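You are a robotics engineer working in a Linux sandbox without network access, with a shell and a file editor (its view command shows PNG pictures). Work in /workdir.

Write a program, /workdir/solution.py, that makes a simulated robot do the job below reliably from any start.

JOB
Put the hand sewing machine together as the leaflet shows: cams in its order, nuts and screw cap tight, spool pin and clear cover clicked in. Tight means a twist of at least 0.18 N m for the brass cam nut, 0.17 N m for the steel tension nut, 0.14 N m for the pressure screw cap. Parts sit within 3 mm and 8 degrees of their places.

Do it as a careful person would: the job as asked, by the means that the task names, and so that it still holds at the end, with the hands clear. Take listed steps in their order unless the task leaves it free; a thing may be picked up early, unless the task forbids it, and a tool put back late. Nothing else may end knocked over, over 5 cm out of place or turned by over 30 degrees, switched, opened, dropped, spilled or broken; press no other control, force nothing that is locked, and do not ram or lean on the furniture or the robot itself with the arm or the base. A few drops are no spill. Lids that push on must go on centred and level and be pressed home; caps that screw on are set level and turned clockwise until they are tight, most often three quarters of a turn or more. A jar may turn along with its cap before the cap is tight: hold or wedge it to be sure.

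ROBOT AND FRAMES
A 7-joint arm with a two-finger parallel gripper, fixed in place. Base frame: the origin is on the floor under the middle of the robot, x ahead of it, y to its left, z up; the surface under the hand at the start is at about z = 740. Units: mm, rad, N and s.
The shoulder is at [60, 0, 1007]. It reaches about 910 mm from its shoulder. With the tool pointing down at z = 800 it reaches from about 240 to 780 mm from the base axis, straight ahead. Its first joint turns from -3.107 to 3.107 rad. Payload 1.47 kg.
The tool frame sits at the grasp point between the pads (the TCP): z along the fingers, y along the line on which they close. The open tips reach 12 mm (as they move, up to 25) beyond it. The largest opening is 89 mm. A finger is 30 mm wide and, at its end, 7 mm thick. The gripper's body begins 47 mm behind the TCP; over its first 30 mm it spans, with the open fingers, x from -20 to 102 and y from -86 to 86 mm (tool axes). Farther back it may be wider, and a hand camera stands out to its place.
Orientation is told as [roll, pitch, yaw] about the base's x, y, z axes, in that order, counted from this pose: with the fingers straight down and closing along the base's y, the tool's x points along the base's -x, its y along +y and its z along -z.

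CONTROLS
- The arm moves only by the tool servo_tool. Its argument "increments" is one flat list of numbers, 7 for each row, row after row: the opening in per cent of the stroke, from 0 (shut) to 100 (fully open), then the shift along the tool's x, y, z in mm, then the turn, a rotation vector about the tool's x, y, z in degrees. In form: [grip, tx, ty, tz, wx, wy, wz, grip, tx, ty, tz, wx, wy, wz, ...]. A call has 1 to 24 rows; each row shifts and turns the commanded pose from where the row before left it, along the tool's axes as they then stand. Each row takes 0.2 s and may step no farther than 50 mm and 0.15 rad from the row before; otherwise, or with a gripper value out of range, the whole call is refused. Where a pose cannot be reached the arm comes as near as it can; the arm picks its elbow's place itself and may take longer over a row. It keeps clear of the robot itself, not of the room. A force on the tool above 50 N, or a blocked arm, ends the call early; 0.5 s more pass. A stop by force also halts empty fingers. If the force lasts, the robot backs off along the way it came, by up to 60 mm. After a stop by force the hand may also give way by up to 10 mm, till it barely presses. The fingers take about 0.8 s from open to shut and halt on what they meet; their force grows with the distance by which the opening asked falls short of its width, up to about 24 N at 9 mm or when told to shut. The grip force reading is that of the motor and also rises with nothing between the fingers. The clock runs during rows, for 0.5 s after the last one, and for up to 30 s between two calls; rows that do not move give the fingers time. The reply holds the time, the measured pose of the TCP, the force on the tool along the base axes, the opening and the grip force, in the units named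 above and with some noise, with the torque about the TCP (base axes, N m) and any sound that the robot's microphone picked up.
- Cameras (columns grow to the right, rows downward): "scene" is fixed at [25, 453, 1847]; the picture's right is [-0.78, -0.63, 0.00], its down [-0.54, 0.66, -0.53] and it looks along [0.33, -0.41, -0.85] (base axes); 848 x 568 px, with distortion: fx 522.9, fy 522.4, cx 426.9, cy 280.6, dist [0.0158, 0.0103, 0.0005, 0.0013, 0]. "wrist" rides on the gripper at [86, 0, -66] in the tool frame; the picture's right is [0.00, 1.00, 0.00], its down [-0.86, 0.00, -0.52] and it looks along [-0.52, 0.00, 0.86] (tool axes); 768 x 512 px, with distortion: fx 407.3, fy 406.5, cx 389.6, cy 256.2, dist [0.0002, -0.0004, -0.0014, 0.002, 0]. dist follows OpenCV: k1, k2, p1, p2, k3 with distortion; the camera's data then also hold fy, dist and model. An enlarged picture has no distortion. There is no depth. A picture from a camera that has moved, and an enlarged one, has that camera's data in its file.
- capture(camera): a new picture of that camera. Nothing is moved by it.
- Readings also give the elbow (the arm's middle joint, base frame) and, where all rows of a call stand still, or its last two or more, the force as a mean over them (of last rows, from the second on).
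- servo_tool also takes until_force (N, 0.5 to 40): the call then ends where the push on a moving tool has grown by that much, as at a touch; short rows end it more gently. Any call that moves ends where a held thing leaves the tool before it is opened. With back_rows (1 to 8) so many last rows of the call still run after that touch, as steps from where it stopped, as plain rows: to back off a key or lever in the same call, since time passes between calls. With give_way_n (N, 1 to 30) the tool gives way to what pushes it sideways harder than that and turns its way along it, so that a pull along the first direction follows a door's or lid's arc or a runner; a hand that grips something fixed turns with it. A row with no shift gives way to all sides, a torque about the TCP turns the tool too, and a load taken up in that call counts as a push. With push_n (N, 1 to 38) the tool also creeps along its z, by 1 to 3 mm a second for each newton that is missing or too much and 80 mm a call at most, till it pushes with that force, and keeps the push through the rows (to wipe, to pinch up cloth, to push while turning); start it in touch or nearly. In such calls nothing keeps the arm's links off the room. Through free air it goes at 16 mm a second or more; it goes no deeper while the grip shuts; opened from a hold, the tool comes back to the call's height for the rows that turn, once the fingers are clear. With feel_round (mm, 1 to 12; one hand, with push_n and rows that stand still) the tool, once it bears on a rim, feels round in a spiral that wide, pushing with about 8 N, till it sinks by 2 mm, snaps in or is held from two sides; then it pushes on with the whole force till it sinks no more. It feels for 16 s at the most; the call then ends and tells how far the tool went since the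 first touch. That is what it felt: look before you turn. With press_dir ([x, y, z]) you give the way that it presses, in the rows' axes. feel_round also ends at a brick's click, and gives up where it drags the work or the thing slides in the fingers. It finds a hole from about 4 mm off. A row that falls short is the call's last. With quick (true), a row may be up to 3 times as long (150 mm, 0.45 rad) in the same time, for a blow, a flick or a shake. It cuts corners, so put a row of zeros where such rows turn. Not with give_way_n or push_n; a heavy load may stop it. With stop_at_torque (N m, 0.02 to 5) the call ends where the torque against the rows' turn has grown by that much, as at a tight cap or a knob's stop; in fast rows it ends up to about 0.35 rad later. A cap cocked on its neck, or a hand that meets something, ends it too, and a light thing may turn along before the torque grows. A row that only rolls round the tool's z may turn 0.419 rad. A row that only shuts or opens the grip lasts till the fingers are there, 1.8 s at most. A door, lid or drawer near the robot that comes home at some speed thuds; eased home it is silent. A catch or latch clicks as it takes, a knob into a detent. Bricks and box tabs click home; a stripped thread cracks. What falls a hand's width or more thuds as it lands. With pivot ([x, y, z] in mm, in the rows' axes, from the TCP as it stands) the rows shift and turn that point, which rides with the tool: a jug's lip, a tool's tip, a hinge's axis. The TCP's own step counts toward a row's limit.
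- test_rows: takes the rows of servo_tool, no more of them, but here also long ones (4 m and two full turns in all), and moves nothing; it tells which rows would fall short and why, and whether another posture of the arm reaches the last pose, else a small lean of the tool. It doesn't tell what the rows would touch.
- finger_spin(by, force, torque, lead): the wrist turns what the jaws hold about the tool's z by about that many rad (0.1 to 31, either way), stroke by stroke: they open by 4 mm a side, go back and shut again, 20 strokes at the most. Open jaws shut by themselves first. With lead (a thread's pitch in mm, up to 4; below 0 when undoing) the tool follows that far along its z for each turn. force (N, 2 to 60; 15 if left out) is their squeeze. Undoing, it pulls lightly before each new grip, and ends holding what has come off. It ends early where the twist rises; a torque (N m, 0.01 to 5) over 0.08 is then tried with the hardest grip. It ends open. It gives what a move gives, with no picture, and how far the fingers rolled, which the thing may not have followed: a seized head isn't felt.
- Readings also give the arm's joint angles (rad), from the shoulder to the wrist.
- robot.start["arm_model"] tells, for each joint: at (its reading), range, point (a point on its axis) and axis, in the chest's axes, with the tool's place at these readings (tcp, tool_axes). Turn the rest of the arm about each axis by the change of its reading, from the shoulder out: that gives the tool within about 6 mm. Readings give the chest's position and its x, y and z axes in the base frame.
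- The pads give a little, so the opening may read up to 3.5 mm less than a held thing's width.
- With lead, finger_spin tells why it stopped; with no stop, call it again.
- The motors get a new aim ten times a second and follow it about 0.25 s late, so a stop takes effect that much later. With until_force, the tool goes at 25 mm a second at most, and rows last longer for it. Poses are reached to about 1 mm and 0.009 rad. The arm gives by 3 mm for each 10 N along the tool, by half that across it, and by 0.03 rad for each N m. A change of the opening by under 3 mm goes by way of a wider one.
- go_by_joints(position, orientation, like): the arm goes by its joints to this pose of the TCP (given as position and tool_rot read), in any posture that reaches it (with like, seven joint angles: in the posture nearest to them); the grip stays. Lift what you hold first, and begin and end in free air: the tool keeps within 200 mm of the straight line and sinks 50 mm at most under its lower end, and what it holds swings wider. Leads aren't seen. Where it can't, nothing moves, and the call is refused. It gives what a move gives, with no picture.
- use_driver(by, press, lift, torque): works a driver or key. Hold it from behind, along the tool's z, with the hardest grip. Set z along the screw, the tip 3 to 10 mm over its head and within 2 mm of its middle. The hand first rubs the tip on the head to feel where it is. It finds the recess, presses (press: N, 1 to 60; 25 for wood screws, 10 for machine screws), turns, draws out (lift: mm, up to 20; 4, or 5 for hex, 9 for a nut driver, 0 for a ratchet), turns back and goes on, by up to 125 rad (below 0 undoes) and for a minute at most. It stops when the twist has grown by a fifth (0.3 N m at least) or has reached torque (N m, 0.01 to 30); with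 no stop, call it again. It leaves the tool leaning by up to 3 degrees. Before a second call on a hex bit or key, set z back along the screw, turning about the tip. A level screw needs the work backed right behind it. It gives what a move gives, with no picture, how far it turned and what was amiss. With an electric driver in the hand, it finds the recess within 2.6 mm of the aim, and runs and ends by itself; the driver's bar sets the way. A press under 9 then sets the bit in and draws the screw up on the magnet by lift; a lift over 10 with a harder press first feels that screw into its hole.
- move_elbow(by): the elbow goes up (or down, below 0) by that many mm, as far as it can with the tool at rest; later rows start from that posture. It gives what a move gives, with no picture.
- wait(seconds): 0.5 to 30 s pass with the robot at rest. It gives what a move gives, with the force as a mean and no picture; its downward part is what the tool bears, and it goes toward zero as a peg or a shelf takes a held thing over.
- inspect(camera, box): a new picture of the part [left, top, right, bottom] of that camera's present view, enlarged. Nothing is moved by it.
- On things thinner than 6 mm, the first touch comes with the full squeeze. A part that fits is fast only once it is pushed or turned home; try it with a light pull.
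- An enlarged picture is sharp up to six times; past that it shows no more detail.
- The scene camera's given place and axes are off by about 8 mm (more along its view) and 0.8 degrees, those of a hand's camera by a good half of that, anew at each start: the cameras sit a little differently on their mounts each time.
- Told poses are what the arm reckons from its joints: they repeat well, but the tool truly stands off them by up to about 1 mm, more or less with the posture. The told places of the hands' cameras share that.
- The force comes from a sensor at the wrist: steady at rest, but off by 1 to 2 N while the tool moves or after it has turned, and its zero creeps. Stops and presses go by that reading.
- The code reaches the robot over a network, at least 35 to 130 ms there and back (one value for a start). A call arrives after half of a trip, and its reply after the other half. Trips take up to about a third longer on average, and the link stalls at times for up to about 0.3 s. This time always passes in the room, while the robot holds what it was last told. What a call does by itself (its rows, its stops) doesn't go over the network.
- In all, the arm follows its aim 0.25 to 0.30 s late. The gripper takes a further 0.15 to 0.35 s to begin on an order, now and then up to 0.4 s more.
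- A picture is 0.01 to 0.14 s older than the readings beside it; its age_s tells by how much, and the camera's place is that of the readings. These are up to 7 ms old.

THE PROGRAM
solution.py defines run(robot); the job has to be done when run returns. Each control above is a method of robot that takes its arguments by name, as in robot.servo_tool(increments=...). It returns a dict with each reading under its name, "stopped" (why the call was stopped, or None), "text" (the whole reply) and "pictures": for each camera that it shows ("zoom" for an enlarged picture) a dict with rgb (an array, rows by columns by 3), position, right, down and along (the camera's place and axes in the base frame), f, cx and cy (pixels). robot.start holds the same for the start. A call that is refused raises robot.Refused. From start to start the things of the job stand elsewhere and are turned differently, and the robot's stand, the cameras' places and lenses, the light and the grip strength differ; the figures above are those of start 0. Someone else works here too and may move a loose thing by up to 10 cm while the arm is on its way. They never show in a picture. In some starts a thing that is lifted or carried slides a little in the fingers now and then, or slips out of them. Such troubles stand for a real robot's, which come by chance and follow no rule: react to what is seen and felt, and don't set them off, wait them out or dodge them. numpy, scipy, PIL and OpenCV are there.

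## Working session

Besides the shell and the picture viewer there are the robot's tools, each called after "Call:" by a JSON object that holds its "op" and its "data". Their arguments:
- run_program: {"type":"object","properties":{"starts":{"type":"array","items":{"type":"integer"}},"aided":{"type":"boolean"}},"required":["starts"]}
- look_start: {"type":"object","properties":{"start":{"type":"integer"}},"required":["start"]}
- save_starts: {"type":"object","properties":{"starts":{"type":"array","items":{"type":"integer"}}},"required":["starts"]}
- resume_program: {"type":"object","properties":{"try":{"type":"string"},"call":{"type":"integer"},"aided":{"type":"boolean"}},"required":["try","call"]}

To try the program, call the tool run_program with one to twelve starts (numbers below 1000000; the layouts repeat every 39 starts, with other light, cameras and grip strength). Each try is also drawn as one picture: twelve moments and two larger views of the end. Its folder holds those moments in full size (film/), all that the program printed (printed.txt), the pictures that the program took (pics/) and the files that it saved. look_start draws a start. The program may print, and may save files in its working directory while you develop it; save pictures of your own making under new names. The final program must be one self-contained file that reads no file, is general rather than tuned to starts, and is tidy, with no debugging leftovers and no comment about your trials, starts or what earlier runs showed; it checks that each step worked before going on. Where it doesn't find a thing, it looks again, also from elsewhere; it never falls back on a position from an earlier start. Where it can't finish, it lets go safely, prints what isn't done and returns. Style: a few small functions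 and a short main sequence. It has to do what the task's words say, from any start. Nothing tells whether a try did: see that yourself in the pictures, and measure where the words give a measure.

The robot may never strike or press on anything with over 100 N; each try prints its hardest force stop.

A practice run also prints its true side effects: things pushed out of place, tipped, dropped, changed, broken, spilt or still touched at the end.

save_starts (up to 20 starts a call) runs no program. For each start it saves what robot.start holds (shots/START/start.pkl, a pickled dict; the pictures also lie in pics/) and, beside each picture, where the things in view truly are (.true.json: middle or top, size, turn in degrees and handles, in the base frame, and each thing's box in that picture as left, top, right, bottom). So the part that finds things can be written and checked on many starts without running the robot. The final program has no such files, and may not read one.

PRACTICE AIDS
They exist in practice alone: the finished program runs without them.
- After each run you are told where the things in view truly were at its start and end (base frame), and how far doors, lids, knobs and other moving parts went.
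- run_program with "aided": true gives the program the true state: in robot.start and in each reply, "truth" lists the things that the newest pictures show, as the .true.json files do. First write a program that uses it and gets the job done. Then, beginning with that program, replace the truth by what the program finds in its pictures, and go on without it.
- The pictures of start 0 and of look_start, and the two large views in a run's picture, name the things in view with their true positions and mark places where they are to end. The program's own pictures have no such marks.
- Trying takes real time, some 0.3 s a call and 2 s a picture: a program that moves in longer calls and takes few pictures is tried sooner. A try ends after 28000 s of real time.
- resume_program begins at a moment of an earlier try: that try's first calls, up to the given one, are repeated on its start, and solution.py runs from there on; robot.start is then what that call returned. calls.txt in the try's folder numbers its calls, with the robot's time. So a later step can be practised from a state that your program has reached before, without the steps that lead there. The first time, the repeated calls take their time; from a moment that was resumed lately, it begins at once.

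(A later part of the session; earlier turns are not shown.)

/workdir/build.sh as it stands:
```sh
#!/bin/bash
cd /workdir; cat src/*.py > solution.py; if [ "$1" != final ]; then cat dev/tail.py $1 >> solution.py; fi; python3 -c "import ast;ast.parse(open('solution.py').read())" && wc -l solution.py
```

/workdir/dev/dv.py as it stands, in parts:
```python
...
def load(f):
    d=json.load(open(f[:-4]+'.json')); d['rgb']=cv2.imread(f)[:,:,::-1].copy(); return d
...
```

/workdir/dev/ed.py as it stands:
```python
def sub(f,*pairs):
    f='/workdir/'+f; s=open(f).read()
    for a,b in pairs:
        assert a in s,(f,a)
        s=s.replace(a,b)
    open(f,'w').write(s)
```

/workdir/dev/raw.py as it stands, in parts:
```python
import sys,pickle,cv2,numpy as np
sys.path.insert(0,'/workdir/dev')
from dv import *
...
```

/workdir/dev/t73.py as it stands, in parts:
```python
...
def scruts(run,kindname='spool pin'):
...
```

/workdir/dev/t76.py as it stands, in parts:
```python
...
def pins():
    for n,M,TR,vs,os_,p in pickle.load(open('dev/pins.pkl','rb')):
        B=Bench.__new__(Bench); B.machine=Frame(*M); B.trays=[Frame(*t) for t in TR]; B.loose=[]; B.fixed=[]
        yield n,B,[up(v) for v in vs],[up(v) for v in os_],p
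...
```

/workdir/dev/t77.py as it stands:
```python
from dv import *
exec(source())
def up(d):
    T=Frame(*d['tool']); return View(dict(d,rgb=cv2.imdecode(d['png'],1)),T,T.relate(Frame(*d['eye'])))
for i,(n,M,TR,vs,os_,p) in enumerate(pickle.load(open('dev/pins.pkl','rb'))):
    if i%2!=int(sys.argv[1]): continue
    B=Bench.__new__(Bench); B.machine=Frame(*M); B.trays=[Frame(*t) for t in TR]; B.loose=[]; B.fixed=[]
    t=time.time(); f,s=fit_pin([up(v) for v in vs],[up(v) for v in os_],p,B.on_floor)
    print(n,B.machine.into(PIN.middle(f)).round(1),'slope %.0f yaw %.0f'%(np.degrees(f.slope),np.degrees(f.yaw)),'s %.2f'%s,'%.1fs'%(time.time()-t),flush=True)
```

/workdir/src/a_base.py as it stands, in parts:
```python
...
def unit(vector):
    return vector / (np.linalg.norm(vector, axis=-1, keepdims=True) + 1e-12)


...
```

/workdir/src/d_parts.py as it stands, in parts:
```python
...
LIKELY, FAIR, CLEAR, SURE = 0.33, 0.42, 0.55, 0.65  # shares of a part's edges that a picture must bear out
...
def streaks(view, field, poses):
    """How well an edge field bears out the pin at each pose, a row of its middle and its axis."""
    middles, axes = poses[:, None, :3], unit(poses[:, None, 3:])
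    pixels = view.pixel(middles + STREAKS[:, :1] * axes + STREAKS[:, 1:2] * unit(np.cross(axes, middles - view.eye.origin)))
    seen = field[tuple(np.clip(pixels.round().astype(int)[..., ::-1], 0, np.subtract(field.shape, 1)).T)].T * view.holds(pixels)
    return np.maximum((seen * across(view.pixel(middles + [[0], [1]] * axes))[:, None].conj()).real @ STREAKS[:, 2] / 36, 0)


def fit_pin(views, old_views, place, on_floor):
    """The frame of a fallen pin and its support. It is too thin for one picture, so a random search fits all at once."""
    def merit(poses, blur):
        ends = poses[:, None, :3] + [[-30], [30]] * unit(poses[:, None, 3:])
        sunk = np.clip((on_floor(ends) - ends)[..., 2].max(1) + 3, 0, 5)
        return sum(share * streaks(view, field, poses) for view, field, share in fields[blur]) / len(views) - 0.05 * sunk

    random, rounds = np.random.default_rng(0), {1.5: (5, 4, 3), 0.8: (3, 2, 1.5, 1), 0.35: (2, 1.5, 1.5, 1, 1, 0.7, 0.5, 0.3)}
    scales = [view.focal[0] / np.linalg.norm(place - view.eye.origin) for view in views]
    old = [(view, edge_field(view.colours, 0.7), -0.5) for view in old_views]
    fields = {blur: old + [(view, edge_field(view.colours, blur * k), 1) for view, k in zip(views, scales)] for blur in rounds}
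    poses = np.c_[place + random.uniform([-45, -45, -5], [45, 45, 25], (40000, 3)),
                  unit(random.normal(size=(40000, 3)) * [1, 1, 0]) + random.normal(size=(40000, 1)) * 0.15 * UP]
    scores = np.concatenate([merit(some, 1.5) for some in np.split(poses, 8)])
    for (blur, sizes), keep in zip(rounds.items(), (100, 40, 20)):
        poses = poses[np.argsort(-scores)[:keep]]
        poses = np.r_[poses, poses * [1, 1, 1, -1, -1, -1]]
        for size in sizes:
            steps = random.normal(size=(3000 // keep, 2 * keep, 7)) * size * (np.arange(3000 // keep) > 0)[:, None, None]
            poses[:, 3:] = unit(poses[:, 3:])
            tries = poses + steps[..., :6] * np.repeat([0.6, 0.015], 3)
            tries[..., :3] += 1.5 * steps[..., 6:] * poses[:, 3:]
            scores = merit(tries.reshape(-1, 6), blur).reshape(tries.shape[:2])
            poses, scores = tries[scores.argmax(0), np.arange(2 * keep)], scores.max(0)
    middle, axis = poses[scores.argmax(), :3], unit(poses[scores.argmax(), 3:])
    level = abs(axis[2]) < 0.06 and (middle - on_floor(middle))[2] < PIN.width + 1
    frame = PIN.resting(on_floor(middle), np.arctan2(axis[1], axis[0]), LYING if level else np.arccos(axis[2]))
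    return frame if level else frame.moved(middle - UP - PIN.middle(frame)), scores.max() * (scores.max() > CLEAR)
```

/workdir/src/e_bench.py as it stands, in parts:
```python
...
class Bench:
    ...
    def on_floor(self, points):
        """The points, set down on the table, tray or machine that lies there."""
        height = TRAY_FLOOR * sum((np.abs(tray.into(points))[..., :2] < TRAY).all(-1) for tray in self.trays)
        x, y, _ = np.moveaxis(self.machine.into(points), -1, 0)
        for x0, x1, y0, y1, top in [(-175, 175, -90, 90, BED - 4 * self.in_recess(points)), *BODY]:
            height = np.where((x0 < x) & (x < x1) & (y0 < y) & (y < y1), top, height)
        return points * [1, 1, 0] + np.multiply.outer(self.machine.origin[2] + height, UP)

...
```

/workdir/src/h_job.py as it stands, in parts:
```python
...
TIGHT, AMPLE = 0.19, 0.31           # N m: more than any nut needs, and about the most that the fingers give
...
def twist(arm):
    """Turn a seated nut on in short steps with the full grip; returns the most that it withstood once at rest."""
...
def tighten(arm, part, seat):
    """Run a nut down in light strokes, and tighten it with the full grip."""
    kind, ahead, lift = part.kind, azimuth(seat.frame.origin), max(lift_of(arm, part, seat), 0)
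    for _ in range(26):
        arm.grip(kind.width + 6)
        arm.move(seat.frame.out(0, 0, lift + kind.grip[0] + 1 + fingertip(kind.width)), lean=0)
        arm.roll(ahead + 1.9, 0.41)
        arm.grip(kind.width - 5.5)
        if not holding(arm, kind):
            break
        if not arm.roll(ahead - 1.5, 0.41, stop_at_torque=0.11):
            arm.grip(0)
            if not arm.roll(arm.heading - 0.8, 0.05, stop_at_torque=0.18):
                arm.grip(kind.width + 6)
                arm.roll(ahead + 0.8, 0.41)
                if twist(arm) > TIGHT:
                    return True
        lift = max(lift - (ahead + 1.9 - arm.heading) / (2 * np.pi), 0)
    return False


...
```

Call:
{"op": "run_program", "data": {"starts": [34,36,37,38], "aided": true}}

```text
start 34: the program ran to its end; ended at 340 s after 254 calls; force stops 0; side effects: none; picture: runs/039_start34/film.png
truly, at the start (base frame, mm): bobbin case middle [329.0, 287.0, 756.0], turned 158.0 degrees; orange bobbin middle [214.0, 415.0, 746.0], turned 75.0 degrees; bobbin cover plate middle [469.0, 298.0, 758.0], turned -90.0 degrees; blue stitch cam middle [382.0, 350.0, 753.0], turned -93.0 degrees; yellow stitch cam middle [672.0, 123.0, 744.0], turned 70.0 degrees; red stitch cam middle [253.0, 476.0, 744.0], turned -76.0 degrees; white stitch cam middle [469.0, 382.0, 753.0], turned -90.0 degrees; green stitch cam middle [304.0, 375.0, 753.0], turned 48.0 degrees; tension disc middle [277.0, -298.0, 758.0], turned -90.0 degrees; tension disc middle [341.0, -298.0, 758.0], turned -90.0 degrees; spring cup middle [447.0, 466.0, 748.0], turned -55.0 degrees; red spool felt middle [405.0, -298.0, 758.0], turned -90.0 degrees; teal thread spool middle [490.0, -449.0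, 768.0], turned 91.0 degrees; wooden crank handle middle [277.0, -382.0, 761.0], turned 89.0 degrees; brass cam nut middle [499.0, -284.0, 755.0], turned -60.0 degrees; clear cam cover middle [405.0, -382.0, 779.0], turned -90.0 degrees
truly, at the end (base frame, mm): bobbin case middle [329.0, 287.0, 756.0], turned 158.0 degrees; orange bobbin middle [214.0, 415.0, 746.0], turned 75.0 degrees; bobbin cover plate middle [469.0, 298.0, 758.0], turned -90.0 degrees; blue stitch cam middle [382.0, 350.0, 753.0], turned -93.0 degrees; yellow stitch cam middle [672.0, 123.0, 744.0], turned 70.0 degrees; red stitch cam middle [253.0, 476.0, 744.0], turned -76.0 degrees; white stitch cam middle [469.0, 382.0, 753.0], turned -90.0 degrees; green stitch cam middle [304.0, 375.0, 753.0], turned 48.0 degrees; tension disc middle [277.0, -298.0, 758.0], turned -90.0 degrees; tension disc middle [341.0, -298.0, 758.0], turned -90.0 degrees; spring cup middle [447.0, 466.0, 748.0], turned -55.0 degrees; red spool felt middle [405.0, -298.0, 758.0], turned -90.0 degrees; teal thread spool middle [490.0, -449.0, 768.0], turned 91.0 degrees; wooden crank handle middle [277.0, -382.0, 761.0], turned 89.0 degrees; brass cam nut middle [499.0, -284.0, 755.0], turned -60.0 degrees; clear cam cover middle [405.0, -382.0, 779.0], turned -90.0 degrees
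trying again: the spool pin is not in the fingers
the machine is put together

start 36: the program ran to its end; ended at 649 s after 449 calls; force stops 0; side effects: none; picture: runs/039_start36/film.png
truly, at the start (base frame, mm): bobbin case middle [259.0, 135.0, 747.0], turned -23.0 degrees; orange bobbin middle [443.0, 475.0, 755.0], turned 178.0 degrees; bobbin cover plate middle [426.0, 408.0, 758.0], turned 30.0 degrees; blue stitch cam middle [354.0, 420.0, 753.0], turned 100.0 degrees; yellow stitch cam middle [679.0, 208.0, 744.0], turned -55.0 degrees; red stitch cam middle [277.0, 482.0, 753.0], turned -90.0 degrees; white stitch cam middle [361.0, 564.0, 744.0], turned 74.0 degrees; green stitch cam middle [272.0, 573.0, 744.0], turned 132.0 degrees; tension disc middle [273.0, -195.0, 758.0], turned -89.0 degrees; tension disc middle [337.0, -193.0, 758.0], turned -89.0 degrees; spring cup middle [429.0, 577.0, 748.0], turned 113.0 degrees; red spool felt middle [401.0, -192.0, 758.0], turned -89.0 degrees; teal thread spool middle [493.0, -377.0, 768.0], turned -105.0 degrees; wooden crank handle middle [275.0, -279.0, 761.0], turned 92.0 degrees; brass cam nut middle [701.0, 25.0, 747.0], turned -70.0 degrees; clear cam cover middle [403.0, -276.0, 779.0], turned -89.0 degrees
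truly, at the end (base frame, mm): bobbin case middle [259.0, 135.0, 747.0], turned -23.0 degrees; orange bobbin middle [443.0, 475.0, 755.0], turned 178.0 degrees; bobbin cover plate middle [426.0, 408.0, 758.0], turned 30.0 degrees; blue stitch cam middle [354.0, 420.0, 753.0], turned 100.0 degrees; yellow stitch cam middle [679.0, 208.0, 744.0], turned -55.0 degrees; red stitch cam middle [277.0, 482.0, 753.0], turned -90.0 degrees; white stitch cam middle [361.0, 564.0, 744.0], turned 74.0 degrees; green stitch cam middle [272.0, 573.0, 744.0], turned 132.0 degrees; tension disc middle [273.0, -195.0, 758.0], turned -89.0 degrees; tension disc middle [337.0, -193.0, 758.0], turned -89.0 degrees; spring cup middle [429.0, 577.0, 748.0], turned 113.0 degrees; red spool felt middle [401.0, -192.0, 758.0], turned -89.0 degrees; teal thread spool middle [493.0, -377.0, 768.0], turned -105.0 degrees; wooden crank handle middle [275.0, -279.0, 761.0], turned 92.0 degrees; brass cam nut middle [701.0, 25.0, 747.0], turned -70.0 degrees; clear cam cover middle [403.0, -276.0, 779.0], turned -89.0 degrees
trying again: the spool pin is not in the fingers
trying again: the spool pin is not in the fingers
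trying again: the spool pin cannot be grasped
trying again: the spool pin cannot be grasped
the machine is put together

start 37: the program ran to its end; ended at 562 s after 405 calls; force stops 0; side effects: none; picture: runs/039_start37/film.png
truly, at the start (base frame, mm): bobbin case middle [206.0, 293.0, 747.0], turned 179.0 degrees; orange bobbin middle [70.0, 613.0, 755.0], turned 174.0 degrees; bobbin cover plate middle [399.0, 628.0, 749.0], turned 159.0 degrees; blue stitch cam middle [111.0, 544.0, 753.0], turned -143.0 degrees; yellow stitch cam middle [188.0, 716.0, 753.0], turned -45.0 degrees; red stitch cam middle [-83.0, 553.0, 744.0], turned -53.0 degrees; white stitch cam middle [143.0, 670.0, 753.0], turned -45.0 degrees; green stitch cam middle [34.0, 702.0, 744.0], turned 12.0 degrees; tension disc middle [477.0, 56.0, 758.0], turned -45.0 degrees; tension disc middle [523.0, 101.0, 758.0], turned -45.0 degrees; spring cup middle [20.0, 414.0, 748.0], turned 79.0 degrees; red spool felt middle [568.0, 146.0, 758.0], turned -45.0 degrees; teal thread spool middle [672.0, 167.0, 777.0], turned 119.0 degrees; wooden crank handle middle [537.0, -4.0, 761.0], turned 62.0 degrees; brass cam nut middle [500.0, -46.0, 747.0], turned 26.0 degrees; clear cam cover middle [627.0, 87.0, 779.0], turned -45.0 degrees
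truly, at the end (base frame, mm): bobbin case middle [206.0, 293.0, 747.0], turned 179.0 degrees; orange bobbin middle [70.0, 613.0, 755.0], turned 174.0 degrees; blue stitch cam middle [111.0, 544.0, 753.0], turned -143.0 degrees; yellow stitch cam middle [188.0, 716.0, 753.0], turned -45.0 degrees; red stitch cam middle [-83.0, 553.0, 744.0], turned -53.0 degrees; white stitch cam middle [143.0, 670.0, 753.0], turned -45.0 degrees; green stitch cam middle [34.0, 702.0, 744.0], turned 12.0 degrees; tension disc middle [477.0, 56.0, 758.0], turned -45.0 degrees; spring cup middle [20.0, 414.0, 748.0], turned 79.0 degrees; teal thread spool middle [672.0, 167.0, 777.0], turned 119.0 degrees; wooden crank handle middle [537.0, -4.0, 761.0], turned 100.0 degrees; brass cam nut middle [500.0, -46.0, 747.0], turned 26.0 degrees; spool pin middle [392.0, 364.0, 992.0], turned -154.0 degrees; hand sewing machine middle [378.0, 378.0, 878.0], turned -45.0 degrees
trying again: the spool pin is not in the fingers
trying again: the spool pin is not in the fingers
the machine is put together

start 38: the program ran to its end; ended at 399 s after 286 calls; force stops 0; side effects: none; picture: runs/039_start38/film.png
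truly, at the start (base frame, mm): bobbin case middle [287.0, 120.0, 747.0], turned -40.0 degrees; orange bobbin middle [333.0, 330.0, 755.0], turned 122.0 degrees; bobbin cover plate middle [540.0, 244.0, 758.0], turned -88.0 degrees; blue stitch cam middle [274.0, 410.0, 744.0], turned 90.0 degrees; yellow stitch cam middle [344.0, 271.0, 753.0], turned -78.0 degrees; red stitch cam middle [447.0, 408.0, 744.0], turned 17.0 degrees; white stitch cam middle [537.0, 328.0, 753.0], turned -88.0 degrees; green stitch cam middle [421.0, 257.0, 753.0], turned 143.0 degrees; tension disc middle [327.0, -348.0, 758.0], turned -90.0 degrees; tension disc middle [391.0, -348.0, 758.0], turned -90.0 degrees; spring cup middle [271.0, 346.0, 748.0], turned 139.0 degrees; red spool felt middle [455.0, -348.0, 758.0], turned -90.0 degrees; teal thread spool middle [534.0, -527.0, 768.0], turned -35.0 degrees; wooden crank handle middle [327.0, -432.0, 761.0], turned 90.0 degrees; brass cam nut middle [526.0, -364.0, 755.0], turned -19.0 degrees; clear cam cover middle [455.0, -432.0, 779.0], turned -90.0 degrees
truly, at the end (base frame, mm): bobbin case middle [287.0, 120.0, 747.0], turned -40.0 degrees; orange bobbin middle [333.0, 330.0, 755.0], turned 122.0 degrees; bobbin cover plate middle [540.0, 244.0, 758.0], turned -88.0 degrees; blue stitch cam middle [274.0, 410.0, 744.0], turned 90.0 degrees; yellow stitch cam middle [344.0, 271.0, 753.0], turned -78.0 degrees; red stitch cam middle [447.0, 408.0, 744.0], turned 17.0 degrees; white stitch cam middle [537.0, 328.0, 753.0], turned -88.0 degrees; green stitch cam middle [421.0, 257.0, 753.0], turned 143.0 degrees; spring cup middle [271.0, 346.0, 748.0], turned 139.0 degrees; teal thread spool middle [534.0, -527.0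, 768.0], turned -35.0 degrees; wooden crank handle middle [327.0, -432.0, 761.0], turned 136.0 degrees; clear cam cover middle [455.0, -432.0, 779.0], turned -90.0 degrees; steel tension nut middle [687.0, -212.0, 747.0], turned -176.0 degrees; pressure screw cap middle [715.0, 53.0, 752.0], turned -59.0 degrees; spool pin middle [485.0, -70.0, 992.0], turned 63.0 degrees; hand sewing machine middle [485.0, -50.0, 878.0], turned -90.0 degrees
trying again: the spool pin is not in the fingers
the machine is put together
```

```bash
cd /workdir; for s in 34 36 37 38; do echo "--- $s"; sed -n '/=== STEP/,$p' runs/039_start$s/log.txt | grep -v " \. \|astray\|ROUTE" | cut -c1-190; done
```

```text
--- 34
 137.5 #111 === STEP spool pin real 189
 137.5 #111 PLAN spool pin [415.3  98.1  12.5] zaxis 1.0 h -0.02 lean 0.00 -> h 0.05 lean -0.00 foot [ 0.  0. 52.] cpu 0.1
 148.8 #117 LOC 20 sight spool pin d [ 0.2 -0.6 -0. ] rot [ 0. -0. -0.] sup 0.82  cpu 0.0
 155.6 #120 DROP at row 12 of 17
 160.1 #121 FAILED the spool pin is not in the fingers
 168.7 #129 LOC 21 look_on_post spool pin d [-0.1 -0.4  2. ] rot [ 0. -0. -0.] sup 0.29  cpu 0.0
 171.3 #132 LOC 22 examine spool pin d [ 7.6  8.1 -0. ] rot [ 0. -0.  0.] sup 0.16  cpu 0.0
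 205.2 #165 CHANGES [[68.0, 149.0, 0.0], [-206.0, 107.0, 0.0], [-488.0, -199.0, 0.0], [-488.0, -172.0, 0.0], [265.0, 158.0, 0.0]]
 217.4 #176 SCRUT 23 spool pin [8 1 0] [ 93.3 146.2   4. ] slope 90 sup 0.75 [] cpu 7.6
 217.4 #176 PLAN spool pin [131.6 142.5   4. ] zaxis 0.0 None cpu 1.1
 217.4 #176 PLAN spool pin [ 81.7 145.7   4. ] zaxis 0.0 h 1.45 lean 0.69 -> h 1.45 lean 0.69 foot [-34.6   0.   58.6] cpu 0.3
 217.4 #176 DRAG [131.6 142.5   4. ] (array([ 81.7, 145.7,   4. ]), [-0.0, -0.0, -0.0, -0.0, -0.0, -0.0, -0.0]) cpu 4.3
 253.3 #189 LOC 24 look_on_post spool pin d [-0.1 -0.4  1.8] rot [ 0. -0. -0.] sup 0.28  cpu 0.0
 288.2 #222 CHANGES [[42.0, 154.0, 0.0], [-488.0, -199.0, 0.0], [241.0, -229.0, 0.0], [121.0, -229.0, 0.0], [-106.0, -229.0, 0.0]]
 301.1 #233 SCRUT 25 spool pin [8 1 0] [ 45.6 152.1   4. ] slope 90 sup 0.79 [] cpu 7.0
 301.1 #233 PLAN spool pin [ 83.9 147.8   4. ] zaxis 0.0 h -1.71 lean -0.59 -> h 0.05 lean 0.98 foot [38.1 -0.  54.8] cpu 1.0
 332.6 #246      lift 20.0 xy [ 1.  -0.1]
 334.6 #247      lift 3.7 xy [ 0.9 -0.1]
 339.6 #252 LOC 26 look_on_post spool pin d [ 0.4 -0.   0.1] rot [ 0.  0. -0.] sup 0.68  cpu 0.0
 339.6 #252 RESULT spool pin True 202 s
 340.4 #253 END real 425 ['blue cam', 'green cam', 'red cam', 'white cam', 'yellow cam', 'bobbin case', 'bobbin', 'cover plate', 'brass cam nut', 'clear cover', 'tension disc', 'tension disc
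--- 36
 132.8 #110 === STEP spool pin real 190
 132.8 #110 PLAN spool pin [407.2  95.8  12.5] zaxis 1.0 h 0.00 lean -0.00 -> h -0.04 lean -0.00 foot [ 0.  0. 52.] cpu 0.1
 143.2 #116 LOC 20 sight spool pin d [ 0.5 -0.6  0. ] rot [ 0. -0.  0.] sup 0.76  cpu 0.0
 149.8 #119 DROP at row 22 of 27
 157.5 #121 FAILED the spool pin is not in the fingers
 165.1 #129 LOC 21 look_on_post spool pin d [-0.  -0.4  0.8] rot [ 0. -0.  0.] sup 0.24  cpu 0.1
 167.8 #132 LOC 22 examine spool pin d [ 8.5  8.6 -0. ] rot [ 0. -0.  0.] sup 0.24  cpu 0.0
 201.0 #166 CHANGES [[-50.0, 46.0, 60.0], [-146.0, -229.0, 0.0], [445.0, -229.0, 0.0], [524.0, -229.0, 0.0], [142.0, -229.0, 0.0]]
 217.1 #179 SCRUT 23 spool pin [1 2 0] [-44.6  54.   83.8] slope 55 sup 0.67 [] cpu 8.0
 217.1 #179 PLAN spool pin [-46.3  85.6  61.9] zaxis 0.6 None cpu 1.1
 217.1 #179 PLAN spool pin [-46.3  85.6  61.9] zaxis 0.6 h -0.34 lean 0.31 -> h -0.34 lean 0.31 foot [48.5 -0.  39.1] cpu 0.2
 217.1 #179 PLAN spool pin [-93.3 187.7   4. ] zaxis 0.0 h -1.61 lean -0.59 -> h -0.04 lean 0.98 foot [38.1 -0.  54.8] cpu 1.1
 217.1 #179 PLAN spool pin [-46.3  85.6  61.9] zaxis 0.6 h -0.34 lean 0.61 -> h -1.60 lean -0.00 foot [55.  -0.  21.2] cpu 0.2
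 240.7 #186 FAILED the spool pin is not in the fingers
 251.3 #195 LOC 24 look_on_post spool pin d [-0.  -0.3  0.8] rot [ 0. -0.  0.] sup 0.23  cpu 0.0
 284.4 #229 CHANGES [[-50.0, 46.0, 60.0], [229.0, -229.0, 0.0], [454.0, -229.0, 0.0], [350.0, -229.0, 0.0], [377.0, -229.0, 0.0]]
 300.5 #242 SCRUT 25 spool pin [1 2 0] [-50.1  62.9  52. ] slope 67 sup 0.68 [] cpu 7.2
 322.6 #254 SCRUT 26 spool pin [8 1 7] [ 210.2 -266.4    4. ] slope 90 sup 0.00 [] cpu 7.1
 342.3 #265 SCRUT 27 spool pin [8 9 1] [ 419.7 -186.8   13. ] slope 90 sup 0.00 [] cpu 7.4
 365.2 #277 SCRUT 28 spool pin [8 1 7] [ 325.  -197.     7.5] slope 86 sup 0.00 [] cpu 7.8
 386.6 #289 SCRUT 29 spool pin [8 1 9] [ 391.6 -194.5    7.9] slope 96 sup 0.00 [] cpu 7.9
 400.6 #294 LOC 30 examine spool pin d [ 2.8 -8.8  0. ] rot [ 0. -0.  0.] sup 0.23  cpu 0.0
 411.3 #299 LOC 31 examine spool pin d [ 7. 12. -0.] rot [-0. -0. -0.] sup 0.33  cpu 0.0
 417.6 #302 LOC 32 examine spool pin d [ 2.  11.2 -0. ] rot [-0. -0.  0.] sup 0.09  cpu 0.0
 420.3 #305 LOC 33 examine spool pin d [ 3.1  5.1 -0. ] rot [0. 0. 0.] sup 0.43  cpu 0.0
 424.8 #309 LOC 34 examine spool pin d [-11.   -2.4  -0. ] rot [-0.  0.  0.] sup 0.10  cpu 0.0
 430.8 #312 LOC 35 examine spool pin d [-11.   11.8  -0. ] rot [0. 0. 0.] sup 0.40  cpu 0.0
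 430.8 #312 REFUSED go_by_joints it found no way there; nothing moved
 439.2 #316 LOC 36 examine spool pin d [-12.2  -3.1  -0. ] rot [-0.  0.  0.] sup 0.07  cpu 0.0
 439.2 #316 PLAN spool pin [-44.9  97.9  36.8] zaxis 0.4 None cpu 1.0
 439.2 #316 PLAN spool pin [  6.6 171.7  36.8] zaxis 0.4 h -0.42 lean 0.02 -> h -0.42 lean 0.02 foot [50.5 -0.  43.8] cpu 0.2
 439.2 #316 PLAN spool pin [-37.2 187.5  36.8] zaxis 0.4 h -0.49 lean 0.02 -> h -0.49 lean 0.02 foot [54.5  0.  43.8] cpu 0.1
 439.2 #316 PLAN spool pin [-83.  179.4  36.8] zaxis 0.4 h 2.57 lean -0.11 -> h 2.57 lean -0.11 foot [-56.5   0.   38.3] cpu 0.1
 439.2 #316 DRAG [-44.9  97.9  36.8] None cpu 12.5
 439.2 #316 FAILED the spool pin cannot be grasped
 460.4 #324 LOC 37 look_on_post spool pin d [-0.  -0.2  0.5] rot [ 0. -0.  0.] sup 0.21  cpu 0.0
 495.7 #358 CHANGES [[-50.0, 46.0, 60.0], [358.0, 153.0, 0.0], [98.0, -229.0, 0.0], [473.0, -229.0, 0.0], [131.0, -229.0, 0.0]]
 512.7 #371 SCRUT 38 spool pin [1 2 0] [-50.   63.1  55. ] slope 67 sup 0.67 [] cpu 6.8
 530.2 #381 SCRUT 39 spool pin [6 0 8] [408.2 124.1  13. ] slope 90 sup 0.00 [] cpu 7.0
 549.3 #393 SCRUT 40 spool pin [8 1 4] [  98.4 -231.9   13.6] slope 106 sup 0.00 [] cpu 8.2
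 570.7 #405 SCRUT 41 spool pin [1 8 9] [ 423.6 -183.1   24.3] slope 65 sup 0.00 [] cpu 8.0
 590.4 #416 SCRUT 42 spool pin [8 1 7] [ 100.7 -233.7    4. ] slope 90 sup 0.00 [] cpu 7.3
 603.6 #420 LOC 43 examine spool pin d [ 3.3 -8.8  0. ] rot [0. 0. 0.] sup 0.20  cpu 0.1
 610.6 #425 LOC 44 examine spool pin d [ 7.8 10.1 -0. ] rot [-0. -0.  0.] sup 0.33  cpu 0.0
 613.4 #428 LOC 45 examine spool pin d [ 2.5  3.7 -0. ] rot [-0.  0.  0.] sup 0.12  cpu 0.0
 616.2 #431 LOC 46 examine spool pin d [ 3.   5.7 -0. ] rot [0. 0. 0.] sup 0.44  cpu 0.0
 620.9 #435 LOC 47 examine spool pin d [-11.7  -1.8  -0. ] rot [-0.  0. -0.] sup 0.11  cpu 0.0
 626.8 #438 LOC 48 examine spool pin d [-12.1  11.9  -0. ] rot [-0. -0. -0.] sup 0.33  cpu 0.1
 626.8 #438 REFUSED go_by_joints it found no way there; nothing moved
 628.1 #439 REFUSED go_by_joints it found no way there; nothing moved
 631.3 #442 LOC 49 examine spool pin d [1.9 9.  0. ] rot [ 0. -0. -0.] sup 0.05  cpu 0.0
 631.3 #442 PLAN spool pin [-45.1  98.3  40.2] zaxis 0.4 None cpu 1.0
 631.3 #442 PLAN spool pin [  6.4 172.   40.2] zaxis 0.4 h -0.40 lean 0.00 -> h -0.40 lean 0.00 foot [50.5 -0.  43.8] cpu 0.2
 631.3 #442 PLAN spool pin [-37.3 188.   40.2] zaxis 0.4 h -0.48 lean 0.00 -> h -0.48 lean 0.00 foot [54.5  0.  43.8] cpu 0.1
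 631.3 #442 PLAN spool pin [-83.2 179.8  40.2] zaxis 0.4 h -0.56 lean 0.00 -> h -0.56 lean 0.00 foot [54.5  0.  43.8] cpu 0.1
 631.3 #442 DRAG [-45.1  98.3  40.2] None cpu 12.5
 631.3 #442 FAILED the spool pin cannot be grasped
 647.8 #445 RESULT spool pin False 515 s
 648.5 #446 END real 793 ['blue cam', 'green cam', 'red cam', 'white cam', 'yellow cam', 'bobbin case', 'bobbin', 'cover plate', 'brass cam nut', 'clear cover', 'tension disc', 'tension disc
--- 37
 161.5 #130 === STEP spool pin real 219
 161.5 #130 PLAN spool pin [415.9  98.1  12.5] zaxis 1.0 h -0.00 lean -0.00 -> h -0.05 lean -0.00 foot [ 0.  0. 52.] cpu 0.1
 171.1 #136 LOC 26 sight spool pin d [-0.5  0.1  0. ] rot [-0. -0.  0.] sup 0.70  cpu 0.0
 179.5 #141 DROP at row 7 of 12
 183.8 #142 FAILED the spool pin is not in the fingers
 193.4 #150 LOC 27 look_on_post spool pin d [-0.1 -0.6  2.5] rot [ 0. -0.  0.] sup 0.26  cpu 0.0
 195.9 #153 LOC 28 examine spool pin d [11.2 11.9  0. ] rot [0. 0. 0.] sup 0.21  cpu 0.1
 234.2 #186 CHANGES [[240.0, 113.0, 0.0], [135.0, -229.0, 0.0], [501.0, 150.0, 0.0], [-179.0, -229.0, 0.0], [246.0, 239.0, 0.0]]
 247.4 #197 SCRUT 29 spool pin [8 0 1] [234.6 115.2   4. ] slope 90 sup 0.80 [] cpu 7.5
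 247.4 #197 PLAN spool pin [272.6 109.    4. ] zaxis 0.0 None cpu 1.0
 247.4 #197 PLAN spool pin [272.6 109.    4. ] zaxis 0.0 h -1.52 lean 0.20 -> h -1.52 lean 0.20 foot [65.9  0.  10.5] cpu 0.3
 247.4 #197 PLAN spool pin [ 186.7 -143.6    4. ] zaxis 0.0 h -1.51 lean 0.59 -> h -0.05 lean -0.98 foot [-38.1   0.   54.8] cpu 1.0
 247.4 #197 PLAN spool pin [272.6 109.    4. ] zaxis 0.0 h -1.52 lean 0.20 -> h 1.64 lean 0.20 foot [65.9  0.  10.5] cpu 0.3
 291.8 #216 LOC 30 look_on_post spool pin d [-0.1 -0.6  2.3] rot [ 0. -0.  0.] sup 0.27  cpu 0.0
 327.0 #249 CHANGES [[208.0, -152.0, 0.0], [240.0, -164.0, 0.0], [-95.0, 195.0, 0.0], [254.0, -32.0, 0.0], [110.0, 329.0, 0.0]]
 338.3 #259 SCRUT 31 spool pin [1 7 8] [ 223.3 -157.8    4. ] slope 90 sup 0.71 [] cpu 7.7
 338.3 #259 PLAN spool pin [ 188.1 -142.     4. ] zaxis 0.0 h -1.51 lean 0.59 -> h -0.05 lean -0.98 foot [-38.1   0.   54.8] cpu 1.0
 360.9 #267 FAILED the spool pin is not in the fingers
 372.4 #277 LOC 32 look_on_post spool pin d [-0.1 -0.6  2.4] rot [ 0. -0. -0.] sup 0.27  cpu 0.0
 406.3 #310 CHANGES [[154.0, -181.0, 0.0], [-48.0, -229.0, 0.0], [-95.0, 197.0, 0.0], [-80.0, -229.0, 0.0], [254.0, 329.0, 0.0]]
 420.1 #321 SCRUT 33 spool pin [8 1 7] [ 170.5 -190.2    4. ] slope 90 sup 0.74 [] cpu 7.0
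 437.6 #331 SCRUT 34 spool pin [0 7 1] [ -20.9 -225.7   16.6] slope 102 sup 0.00 [] cpu 7.5
 456.8 #341 SCRUT 35 spool pin [5 3 2] [-148.9  171.    12.6] slope 77 sup 0.00 [] cpu 7.2
 476.4 #352 SCRUT 36 spool pin [0 4 7] [ -12.3 -232.5   11.2] slope 91 sup 0.00 [] cpu 7.5
 497.0 #363 SCRUT 37 spool pin [6 1 0] [231.6 315.7   4. ] slope 90 sup 0.00 [] cpu 8.1
 508.4 #367 LOC 38 examine spool pin d [10.7 11.9  0. ] rot [0. 0. 0.] sup 0.17  cpu 0.0
 511.2 #370 LOC 39 examine spool pin d [-5.9 -9.2 -0. ] rot [-0.  0.  0.] sup 0.04  cpu 0.0
 514.2 #373 LOC 40 examine spool pin d [-7.8 -8.1  0. ] rot [-0.  0.  0.] sup 0.00  cpu 0.0
 518.0 #376 LOC 41 examine spool pin d [-12.2  -8.6  -0. ] rot [-0.  0. -0.] sup 0.17  cpu 0.0
 521.9 #379 LOC 42 examine spool pin d [ 5.3  3.7 -0. ] rot [ 0. -0. -0.] sup 0.06  cpu 0.0
 528.2 #384 LOC 43 examine spool pin d [10.  12.5  0. ] rot [ 0. -0.  0.] sup 0.12  cpu 0.0
 528.2 #384 PLAN spool pin [ 135.2 -174.8    4. ] zaxis 0.0 h 1.54 lean -0.59 -> h 0.96 lean 0.98 foot [38.1 -0.  54.8] cpu 0.9
 553.6 #398      lift 19.5 xy [ 0.3 -0.3]
 555.4 #399      lift 4.1 xy [ 0.4 -0.2]
 560.4 #404 LOC 44 look_on_post spool pin d [-0.1 -0.2  0.4] rot [ 0. -0. -0.] sup 0.89  cpu 0.0
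 560.4 #404 RESULT spool pin False 399 s
 562.1 #405 END real 670 ['blue cam', 'green cam', 'red cam', 'white cam', 'yellow cam', 'bobbin case', 'bobbin', 'cover plate', 'brass cam nut', 'clear cover', 'tension disc', 'tension disc
--- 38
 163.2 #128 === STEP spool pin real 223
 163.2 #128 PLAN spool pin [415.9  97.2  12.5] zaxis 1.0 h 0.08 lean 0.00 -> h -0.01 lean -0.00 foot [ 0.  0. 52.] cpu 0.1
 174.3 #134 LOC 25 sight spool pin d [ 1.2 -0.  -0. ] rot [-0.  0.  0.] sup 0.76  cpu 0.0
 181.9 #137 DROP at row 7 of 12
 185.4 #138 FAILED the spool pin is not in the fingers
 194.7 #146 LOC 26 look_on_post spool pin d [-0.2 -0.5  0.7] rot [ 0.  0. -0.] sup 0.28  cpu 0.0
 197.4 #149 LOC 27 examine spool pin d [ 8.2  8.1 -0. ] rot [ 0. -0.  0.] sup 0.17  cpu 0.0
 232.4 #182 CHANGES [[207.0, 133.0, 0.0], [466.0, -229.0, 0.0], [324.0, -229.0, 0.0], [260.0, -229.0, 0.0], [370.0, -229.0, 0.0]]
 245.7 #193 SCRUT 28 spool pin [0 1 8] [217.7 130.8   4. ] slope 90 sup 0.75 [] cpu 7.6
 245.7 #193 PLAN spool pin [255.6 124.3   4. ] zaxis 0.0 None cpu 1.0
 245.7 #193 PLAN spool pin [255.6 124.3   4. ] zaxis 0.0 h -1.38 lean 0.49 -> h -1.38 lean 0.49 foot [63.   0.  -5.8] cpu 0.3
 245.7 #193 PLAN spool pin [ 30.5 170.5   4. ] zaxis 0.0 h -1.61 lean -0.59 -> h 0.49 lean 0.98 foot [38.1 -0.  54.8] cpu 1.0
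 245.7 #193 PLAN spool pin [255.6 124.3   4. ] zaxis 0.0 h -1.38 lean 0.49 -> h -1.60 lean 0.49 foot [63.   0.  -5.8] cpu 0.3
 287.9 #215 LOC 29 look_on_post spool pin d [-0.2 -0.3  0.7] rot [ 0.  0. -0.] sup 0.24  cpu 0.0
 322.5 #248 CHANGES [[9.0, 167.0, 0.0], [301.0, 152.0, 0.0], [-488.0, -229.0, 0.0], [-338.0, -229.0, 0.0], [-114.0, 51.0, 60.0]]
 335.6 #260 SCRUT 30 spool pin [8 2 0] [ -7.8 169.8   4. ] slope 90 sup 0.79 [] cpu 7.6
 335.6 #260 PLAN spool pin [ 30.7 169.7   4. ] zaxis 0.0 h -1.60 lean -0.59 -> h 0.49 lean 0.98 foot [38.1 -0.  54.8] cpu 1.0
 372.5 #276      lift 20.0 xy [-0.5  0.1]
 374.1 #277      lift 11.3 xy [-0.6 -0.2]
 391.4 #278      lift 5.4 xy [0.6 0.2]
 392.6 #279      lift -1.1 xy [1.4 0. ]
 398.1 #284 LOC 31 look_on_post spool pin d [ 0.4  0.2 -0.6] rot [-0.  0. -0.] sup 0.88  cpu 0.0
 398.1 #284 RESULT spool pin True 235 s
 399.2 #285 END real 487 ['blue cam', 'green cam', 'red cam', 'white cam', 'yellow cam', 'bobbin case', 'bobbin', 'cover plate', 'brass cam nut', 'clear cover', 'tension disc', 'tension disc
```

```bash
cd /workdir; python3 - <<'EOF'
import cv2,numpy as np
a=[cv2.imread('runs/039_start36/loc_0%d_scrut_spoolpin.jpg'%k) for k in (23,25)]
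cv2.imwrite('v/a.jpg',np.vstack(a))
EOF
grep -A9 "#259 PLAN" runs/039_start37/log.txt | cut -c1-230; grep "^#\?\s*1[67][0-9]\b" runs/039_start36/calls.txt | head -20 | cut -c1-120; ls runs/039_start36/pics | tail -70 | head -40 | tr '\n' ' '; cat dev/t73.py | head -30
```

```text
 338.3 #259 PLAN spool pin [ 188.1 -142.     4. ] zaxis 0.0 h -1.51 lean 0.59 -> h -0.05 lean -0.98 foot [-38.1   0.   54.8] cpu 1.0
 348.9 #260    . servo 1  [ 568.4   70.9 1131.3] F [-0.7  0.7  1.1] Tz -0.05 w 15.2 0.1 j [ 0.1 -0.2  0.   1.9  0.   1.   0. ] | 
 350.5 #261    . go_by 0  [ 488.8   97.4 1125.2] F [-1.   0.6  1. ] Tz -0.01 w 15.2 0.0 j [ 0.1 -0.1  0.1  1.6  0.1  1.6  0.7] | 
 351.9 #262    . go_by 0  [ 409.5  110.5 1119.9] F [-1.3  0.3  1. ] Tz -0.09 w 15.2 0.0 j [ 0.3 -0.3 -0.3  2.   0.5  1.7  1.2] | 
 353.8 #263    . servo 7  [409.3 110.3 853.1] F [-1.5  0.1  0.9] Tz -0.11 w 15.2 0.1 j [ 0.3 -0.  -0.3  2.4  0.7  1.   0.8] | 
 357.0 #264    . servo 4 {'until_force': 8} [409.4 111.5 788.7] F [0.3 0.  0. ] Tz 0.02 w 15.2 0.1 j [ 0.3  0.2 -0.3  2.5  0.8  0.9  0.6] | 
 357.8 #265    . servo 1 {'until_force': 8} [409.5 110.  788.5] F [-0.2  0.2  0. ] Tz -0.01 w 15.2 0.0 j [ 0.3  0.2 -0.3  2.5  0.8  0.9  0.6] | 
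 359.6 #266    . servo 6 {'until_force': 5} [409.1 109.9 769.2] F [-0.7  0.   2.7] Tz 0.0 w 15.2 0.2 j [ 0.3  0.2 -0.3  2.4  0.8  0.9  0.6] | 
 360.9 #267    . servo 1  [409.1 109.2 768.6] F [ 0.1 -0.5  1.1] Tz 0.01 w 0.0 22.2 j [ 0.3  0.2 -0.3  2.4  0.8  0.9  0.6] | 
 360.9 #267 FAILED the spool pin is not in the fingers
160 196.2 s go_by_joints
161 197.5 s go_by_joints
162 198.6 s wait
163 198.6 s capture
164 200.0 s go_by_joints
165 201.0 s wait
166 201.1 s capture
167 203.6 s go_by_joints
168 205.3 s go_by_joints
169 206.3 s wait
170 206.3 s inspect
171 208.0 s go_by_joints
172 209.8 s go_by_joints
173 211.7 s go_by_joints
174 212.7 s wait
175 212.8 s inspect
176 214.4 s go_by_joints
177 216.1 s go_by_joints
178 217.1 s wait
179 217.2 s inspect
355_zoom.json 355_zoom.png 360_scene.json 360_scene.png 364_zoom.json 364_zoom.png 367_wrist.json 367_wrist.png 371_wrist.json 371_wrist.png 376_wrist.json 376_wrist.png 379_wrist.json 379_wrist.png 382_wrist.json 382_wrist.png 386_wrist.json 386_wrist.png 389_wrist.json 389_wrist.png 392_wrist.json 392_wrist.png 396_wrist.json 396_wrist.png 399_wrist.json 399_wrist.png 403_zoom.json 403_zoom.png 409_zoom.json 409_zoom.png 413_zoom.json 413_zoom.png 416_zoom.json 416_zoom.png 419_zoom.json 419_zoom.png 423_zoom.json 423_zoom.png 427_zoom.json 427_zoom.png from t72 import *
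import re
def scruts(run,kindname='spool pin'):
    B,fs,view=run_views(run); calls=[l.split() for l in open(f'runs/{run}/calls.txt')]; pc=[int(c[0]) for c in calls if c[3] in('inspect','capture')]; F=dict(zip(pc,fs[len(fs)-len(pc):]))
    for l in open(f'runs/{run}/log.txt'):
        if ' CHANGES ' in l: places=eval(l.split('CHANGES ')[1]); k=0
        g=re.search(r'#(\d+) SCRUT (\d+) (.*?) \[(\d) (\d) (\d)\]',l)
        if g:
            k+=1
            if g[3]==kindname:
                cs=[c for c in pc if c<=int(g[1])][-3:]
                yield int(g[2]),B,(lambda cs=cs:[view(F[c]) for c in cs]),[int(x) for x in g.groups()[3:]],B.machine.out(places[k-1]),l.split(kindname)[1].strip()
if __name__=='__main__':
    ims=[]
    for run in ('036_start29','036_start32'):
        for n,B,vs,lk,place,l in scruts(run):
            print(run,n,B.machine.into(place).round(),l[:70])
            if n in(72,76) and (n==72)==(run[-2:]=='29'): ims+=[v.rgb[60:450,130:640] for v in vs()]
    sheet(ims,3,'v/a.jpg')
```

View /workdir/v/a.jpg

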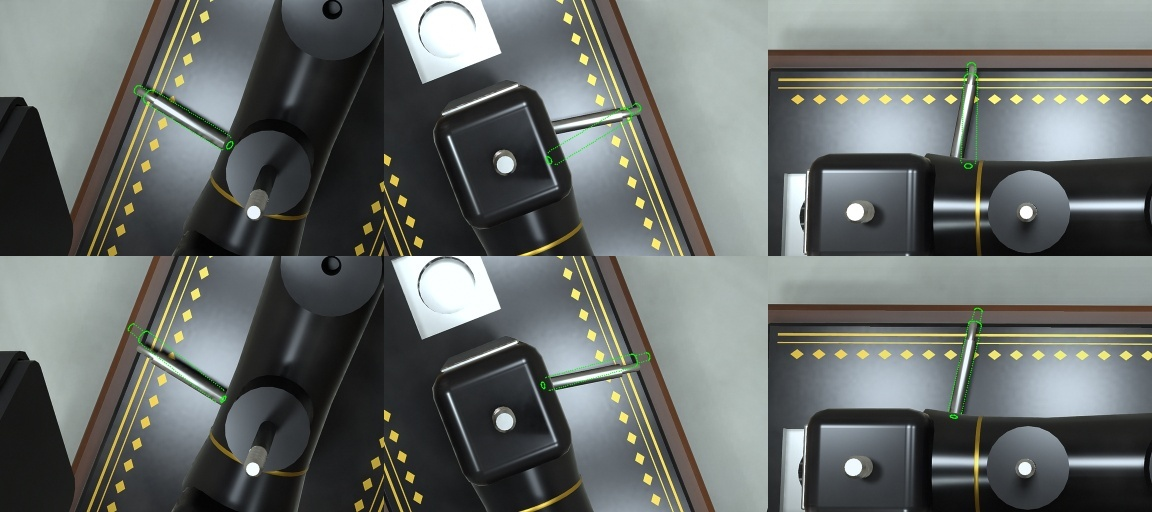

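```bash
cd /workdir; cat > /tmp/edit3.py <<'EOF'
import sys; sys.path.insert(0,'/workdir/dev')
from ed import sub
sub('src/d_parts.py',
('''        ends = poses[:, None, :3] + [[-30], [30]] * unit(poses[:, None, 3:])
        sunk = np.clip((on_floor(ends) - ends)[..., 2].max(1) + 3, 0, 5)
        return sum(share * streaks(view, field, poses) for view, field, share in fields[blur]) / len(views) - 0.05 * sunk
''','''        points = poses[:, None, :3] + [[-30], [-10], [10], [30]] * unit(poses[:, None, 3:])
        gap, rise = (points - on_floor(points))[..., 2].min(1), np.ptp(points[..., 2], axis=1)
        unlikely = 0.05 * np.maximum(3 - gap, 0) + 0.01 * np.maximum(gap - 8, 0) + 0.02 * np.maximum(rise - 19, 0) + 0.002 * rise
        return sum(share * streaks(view, field, poses) for view, field, share in fields[blur]) / len(views) - unlikely
'''))
EOF
python3 /tmp/edit3.py; cat > dev/t78.py <<'EOF'
from t73 import *
def down(v): return dict(png=cv2.imencode('.png',v.rgb)[1],tool=tuple(v.tool),eye=tuple(v.eye),f=v.focal[0],fy=v.focal[1],cx=v.centre[0],cy=v.centre[1],dist=v.dist)
out=[]
for run,ns in (('039_start36',(23,25)),('039_start34',(23,)),('039_start37',(29,31)),('039_start38',(28,))):
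    for n,B,vs,lk,place,l in scruts(run):
        if n in ns: out.append((run[-2:]+'_%d'%n,tuple(B.machine),[tuple(t) for t in B.trays],[down(v) for v in vs()],[down(B.first_views[k]) for k in lk],place)); print(run,n,l[:60])
out+=[x for x in pickle.load(open('dev/pins.pkl','rb')) if x[0] in('29_73','29_86','32_76','start6_7','start4_7','start7_7','32_174','29_75','32_100','32_128')]
pickle.dump(out,open('dev/pins2.pkl','wb'))
EOF
export OMP_NUM_THREADS=1; timeout 100 python3 dev/t78.py; sed -i 's#dev/pins.pkl#dev/pins2.pkl#; s#^exec(source())#exec(source().replace(" * (scores.max() > CLEAR)",""))#' dev/t77.py; (timeout 100 python3 dev/t77.py 0 > /tmp/a.txt 2>&1 &) ; timeout 100 python3 dev/t77.py 1; sleep 3; cat /tmp/a.txt
```

```text
039_start36 23 [1 2 0] [-44.6  54.   83.8] slope 55 sup 0.67 [] cpu 8.0
039_start36 25 [1 2 0] [-50.1  62.9  52. ] slope 67 sup 0.68 [] cpu 7.2
039_start34 23 [8 1 0] [ 93.3 146.2   4. ] slope 90 sup 0.75 [] cpu 7.6
039_start37 29 [8 0 1] [234.6 115.2   4. ] slope 90 sup 0.80 [] cpu 7.5
039_start37 31 [1 7 8] [ 223.3 -157.8    4. ] slope 90 sup 0.71 [] cpu 7.7
039_start38 28 [0 1 8] [217.7 130.8   4. ] slope 90 sup 0.75 [] cpu 7.6
36_25 [-46.9  64.6  64.5] slope 90 yaw 171 s 0.57 7.5s
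37_29 [234.5 115.6   4. ] slope 90 yaw 126 s 0.77 7.3s
38_28 [218.6 131.3   4. ] slope 90 yaw 80 s 0.75 7.8s
29_75 [-387.1  -30.7   15.1] slope 94 yaw 175 s 0.24 8.1s
32_76 [205.3 106.    4. ] slope 90 yaw 68 s 0.74 7.9s
32_128 [ 374.9 -145.    13. ] slope 90 yaw -94 s 0.48 8.0s
start4_7 [-22.8 221.2   4. ] slope 90 yaw -147 s 0.73 7.9s
start7_7 [-262.1  248.3    4. ] slope 90 yaw -1 s 0.67 8.0s
36_23 [-46.7  63.7  64.5] slope 90 yaw 170 s 0.57 8.0s
34_23 [ 91.4 146.4   4. ] slope 90 yaw 84 s 0.80 7.7s
37_31 [ 222.6 -156.8    5.2] slope 87 yaw -69 s 0.69 7.6s
29_73 [272.8 115.1  15.6] slope 107 yaw 76 s 0.67 8.1s
29_86 [273.1 115.1  15.5] slope 106 yaw 76 s 0.67 8.0s
32_100 [ 44.4   2.4 220.2] slope 97 yaw 91 s 0.35 8.0s
32_174 [378.8  -5.5  13. ] slope 90 yaw 149 s 0.56 7.9s
start6_7 [-77.  -51.2  64.5] slope 90 yaw 66 s 0.65 8.1s
```

```bash
cd /workdir; cat > /tmp/edit4.py <<'EOF'
import sys; sys.path.insert(0,'/workdir/dev')
from ed import sub
sub('src/d_parts.py',('abs(axis[2]) < 0.06','abs(axis[2]) < 0.08'),('scores.max() * (scores.max() > CLEAR)','scores.max() * (scores.max() > 0.5)'))
sub('src/h_job.py',('''                if twist(arm) > TIGHT:
                    return True
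''','''                torque = twist(arm)
                if torque > TIGHT:
                    print(f'{kind.name}: {torque:.2f} N m')
                    return True
'''))
EOF
python3 /tmp/edit4.py; export OMP_NUM_THREADS=1; ./build.sh final; awk 'length>130{print FILENAME": "FNR": "length}' solution.py; python3 -m pyflakes solution.py 2>/dev/null; grep -n "open(\|pickle\|truth" solution.py; timeout 200 python3 dev/mock.py 2>&1 | grep "not fitted\|Error\|Trace"; cp -r src old/src_040
```

```text
1520 solution.py
not fitted: brass cam nut, clear cover, tension disc, tension disc, spring cup, screw cap, steel tension nut, spool pin, spool felt, thread spool, crank handle
```

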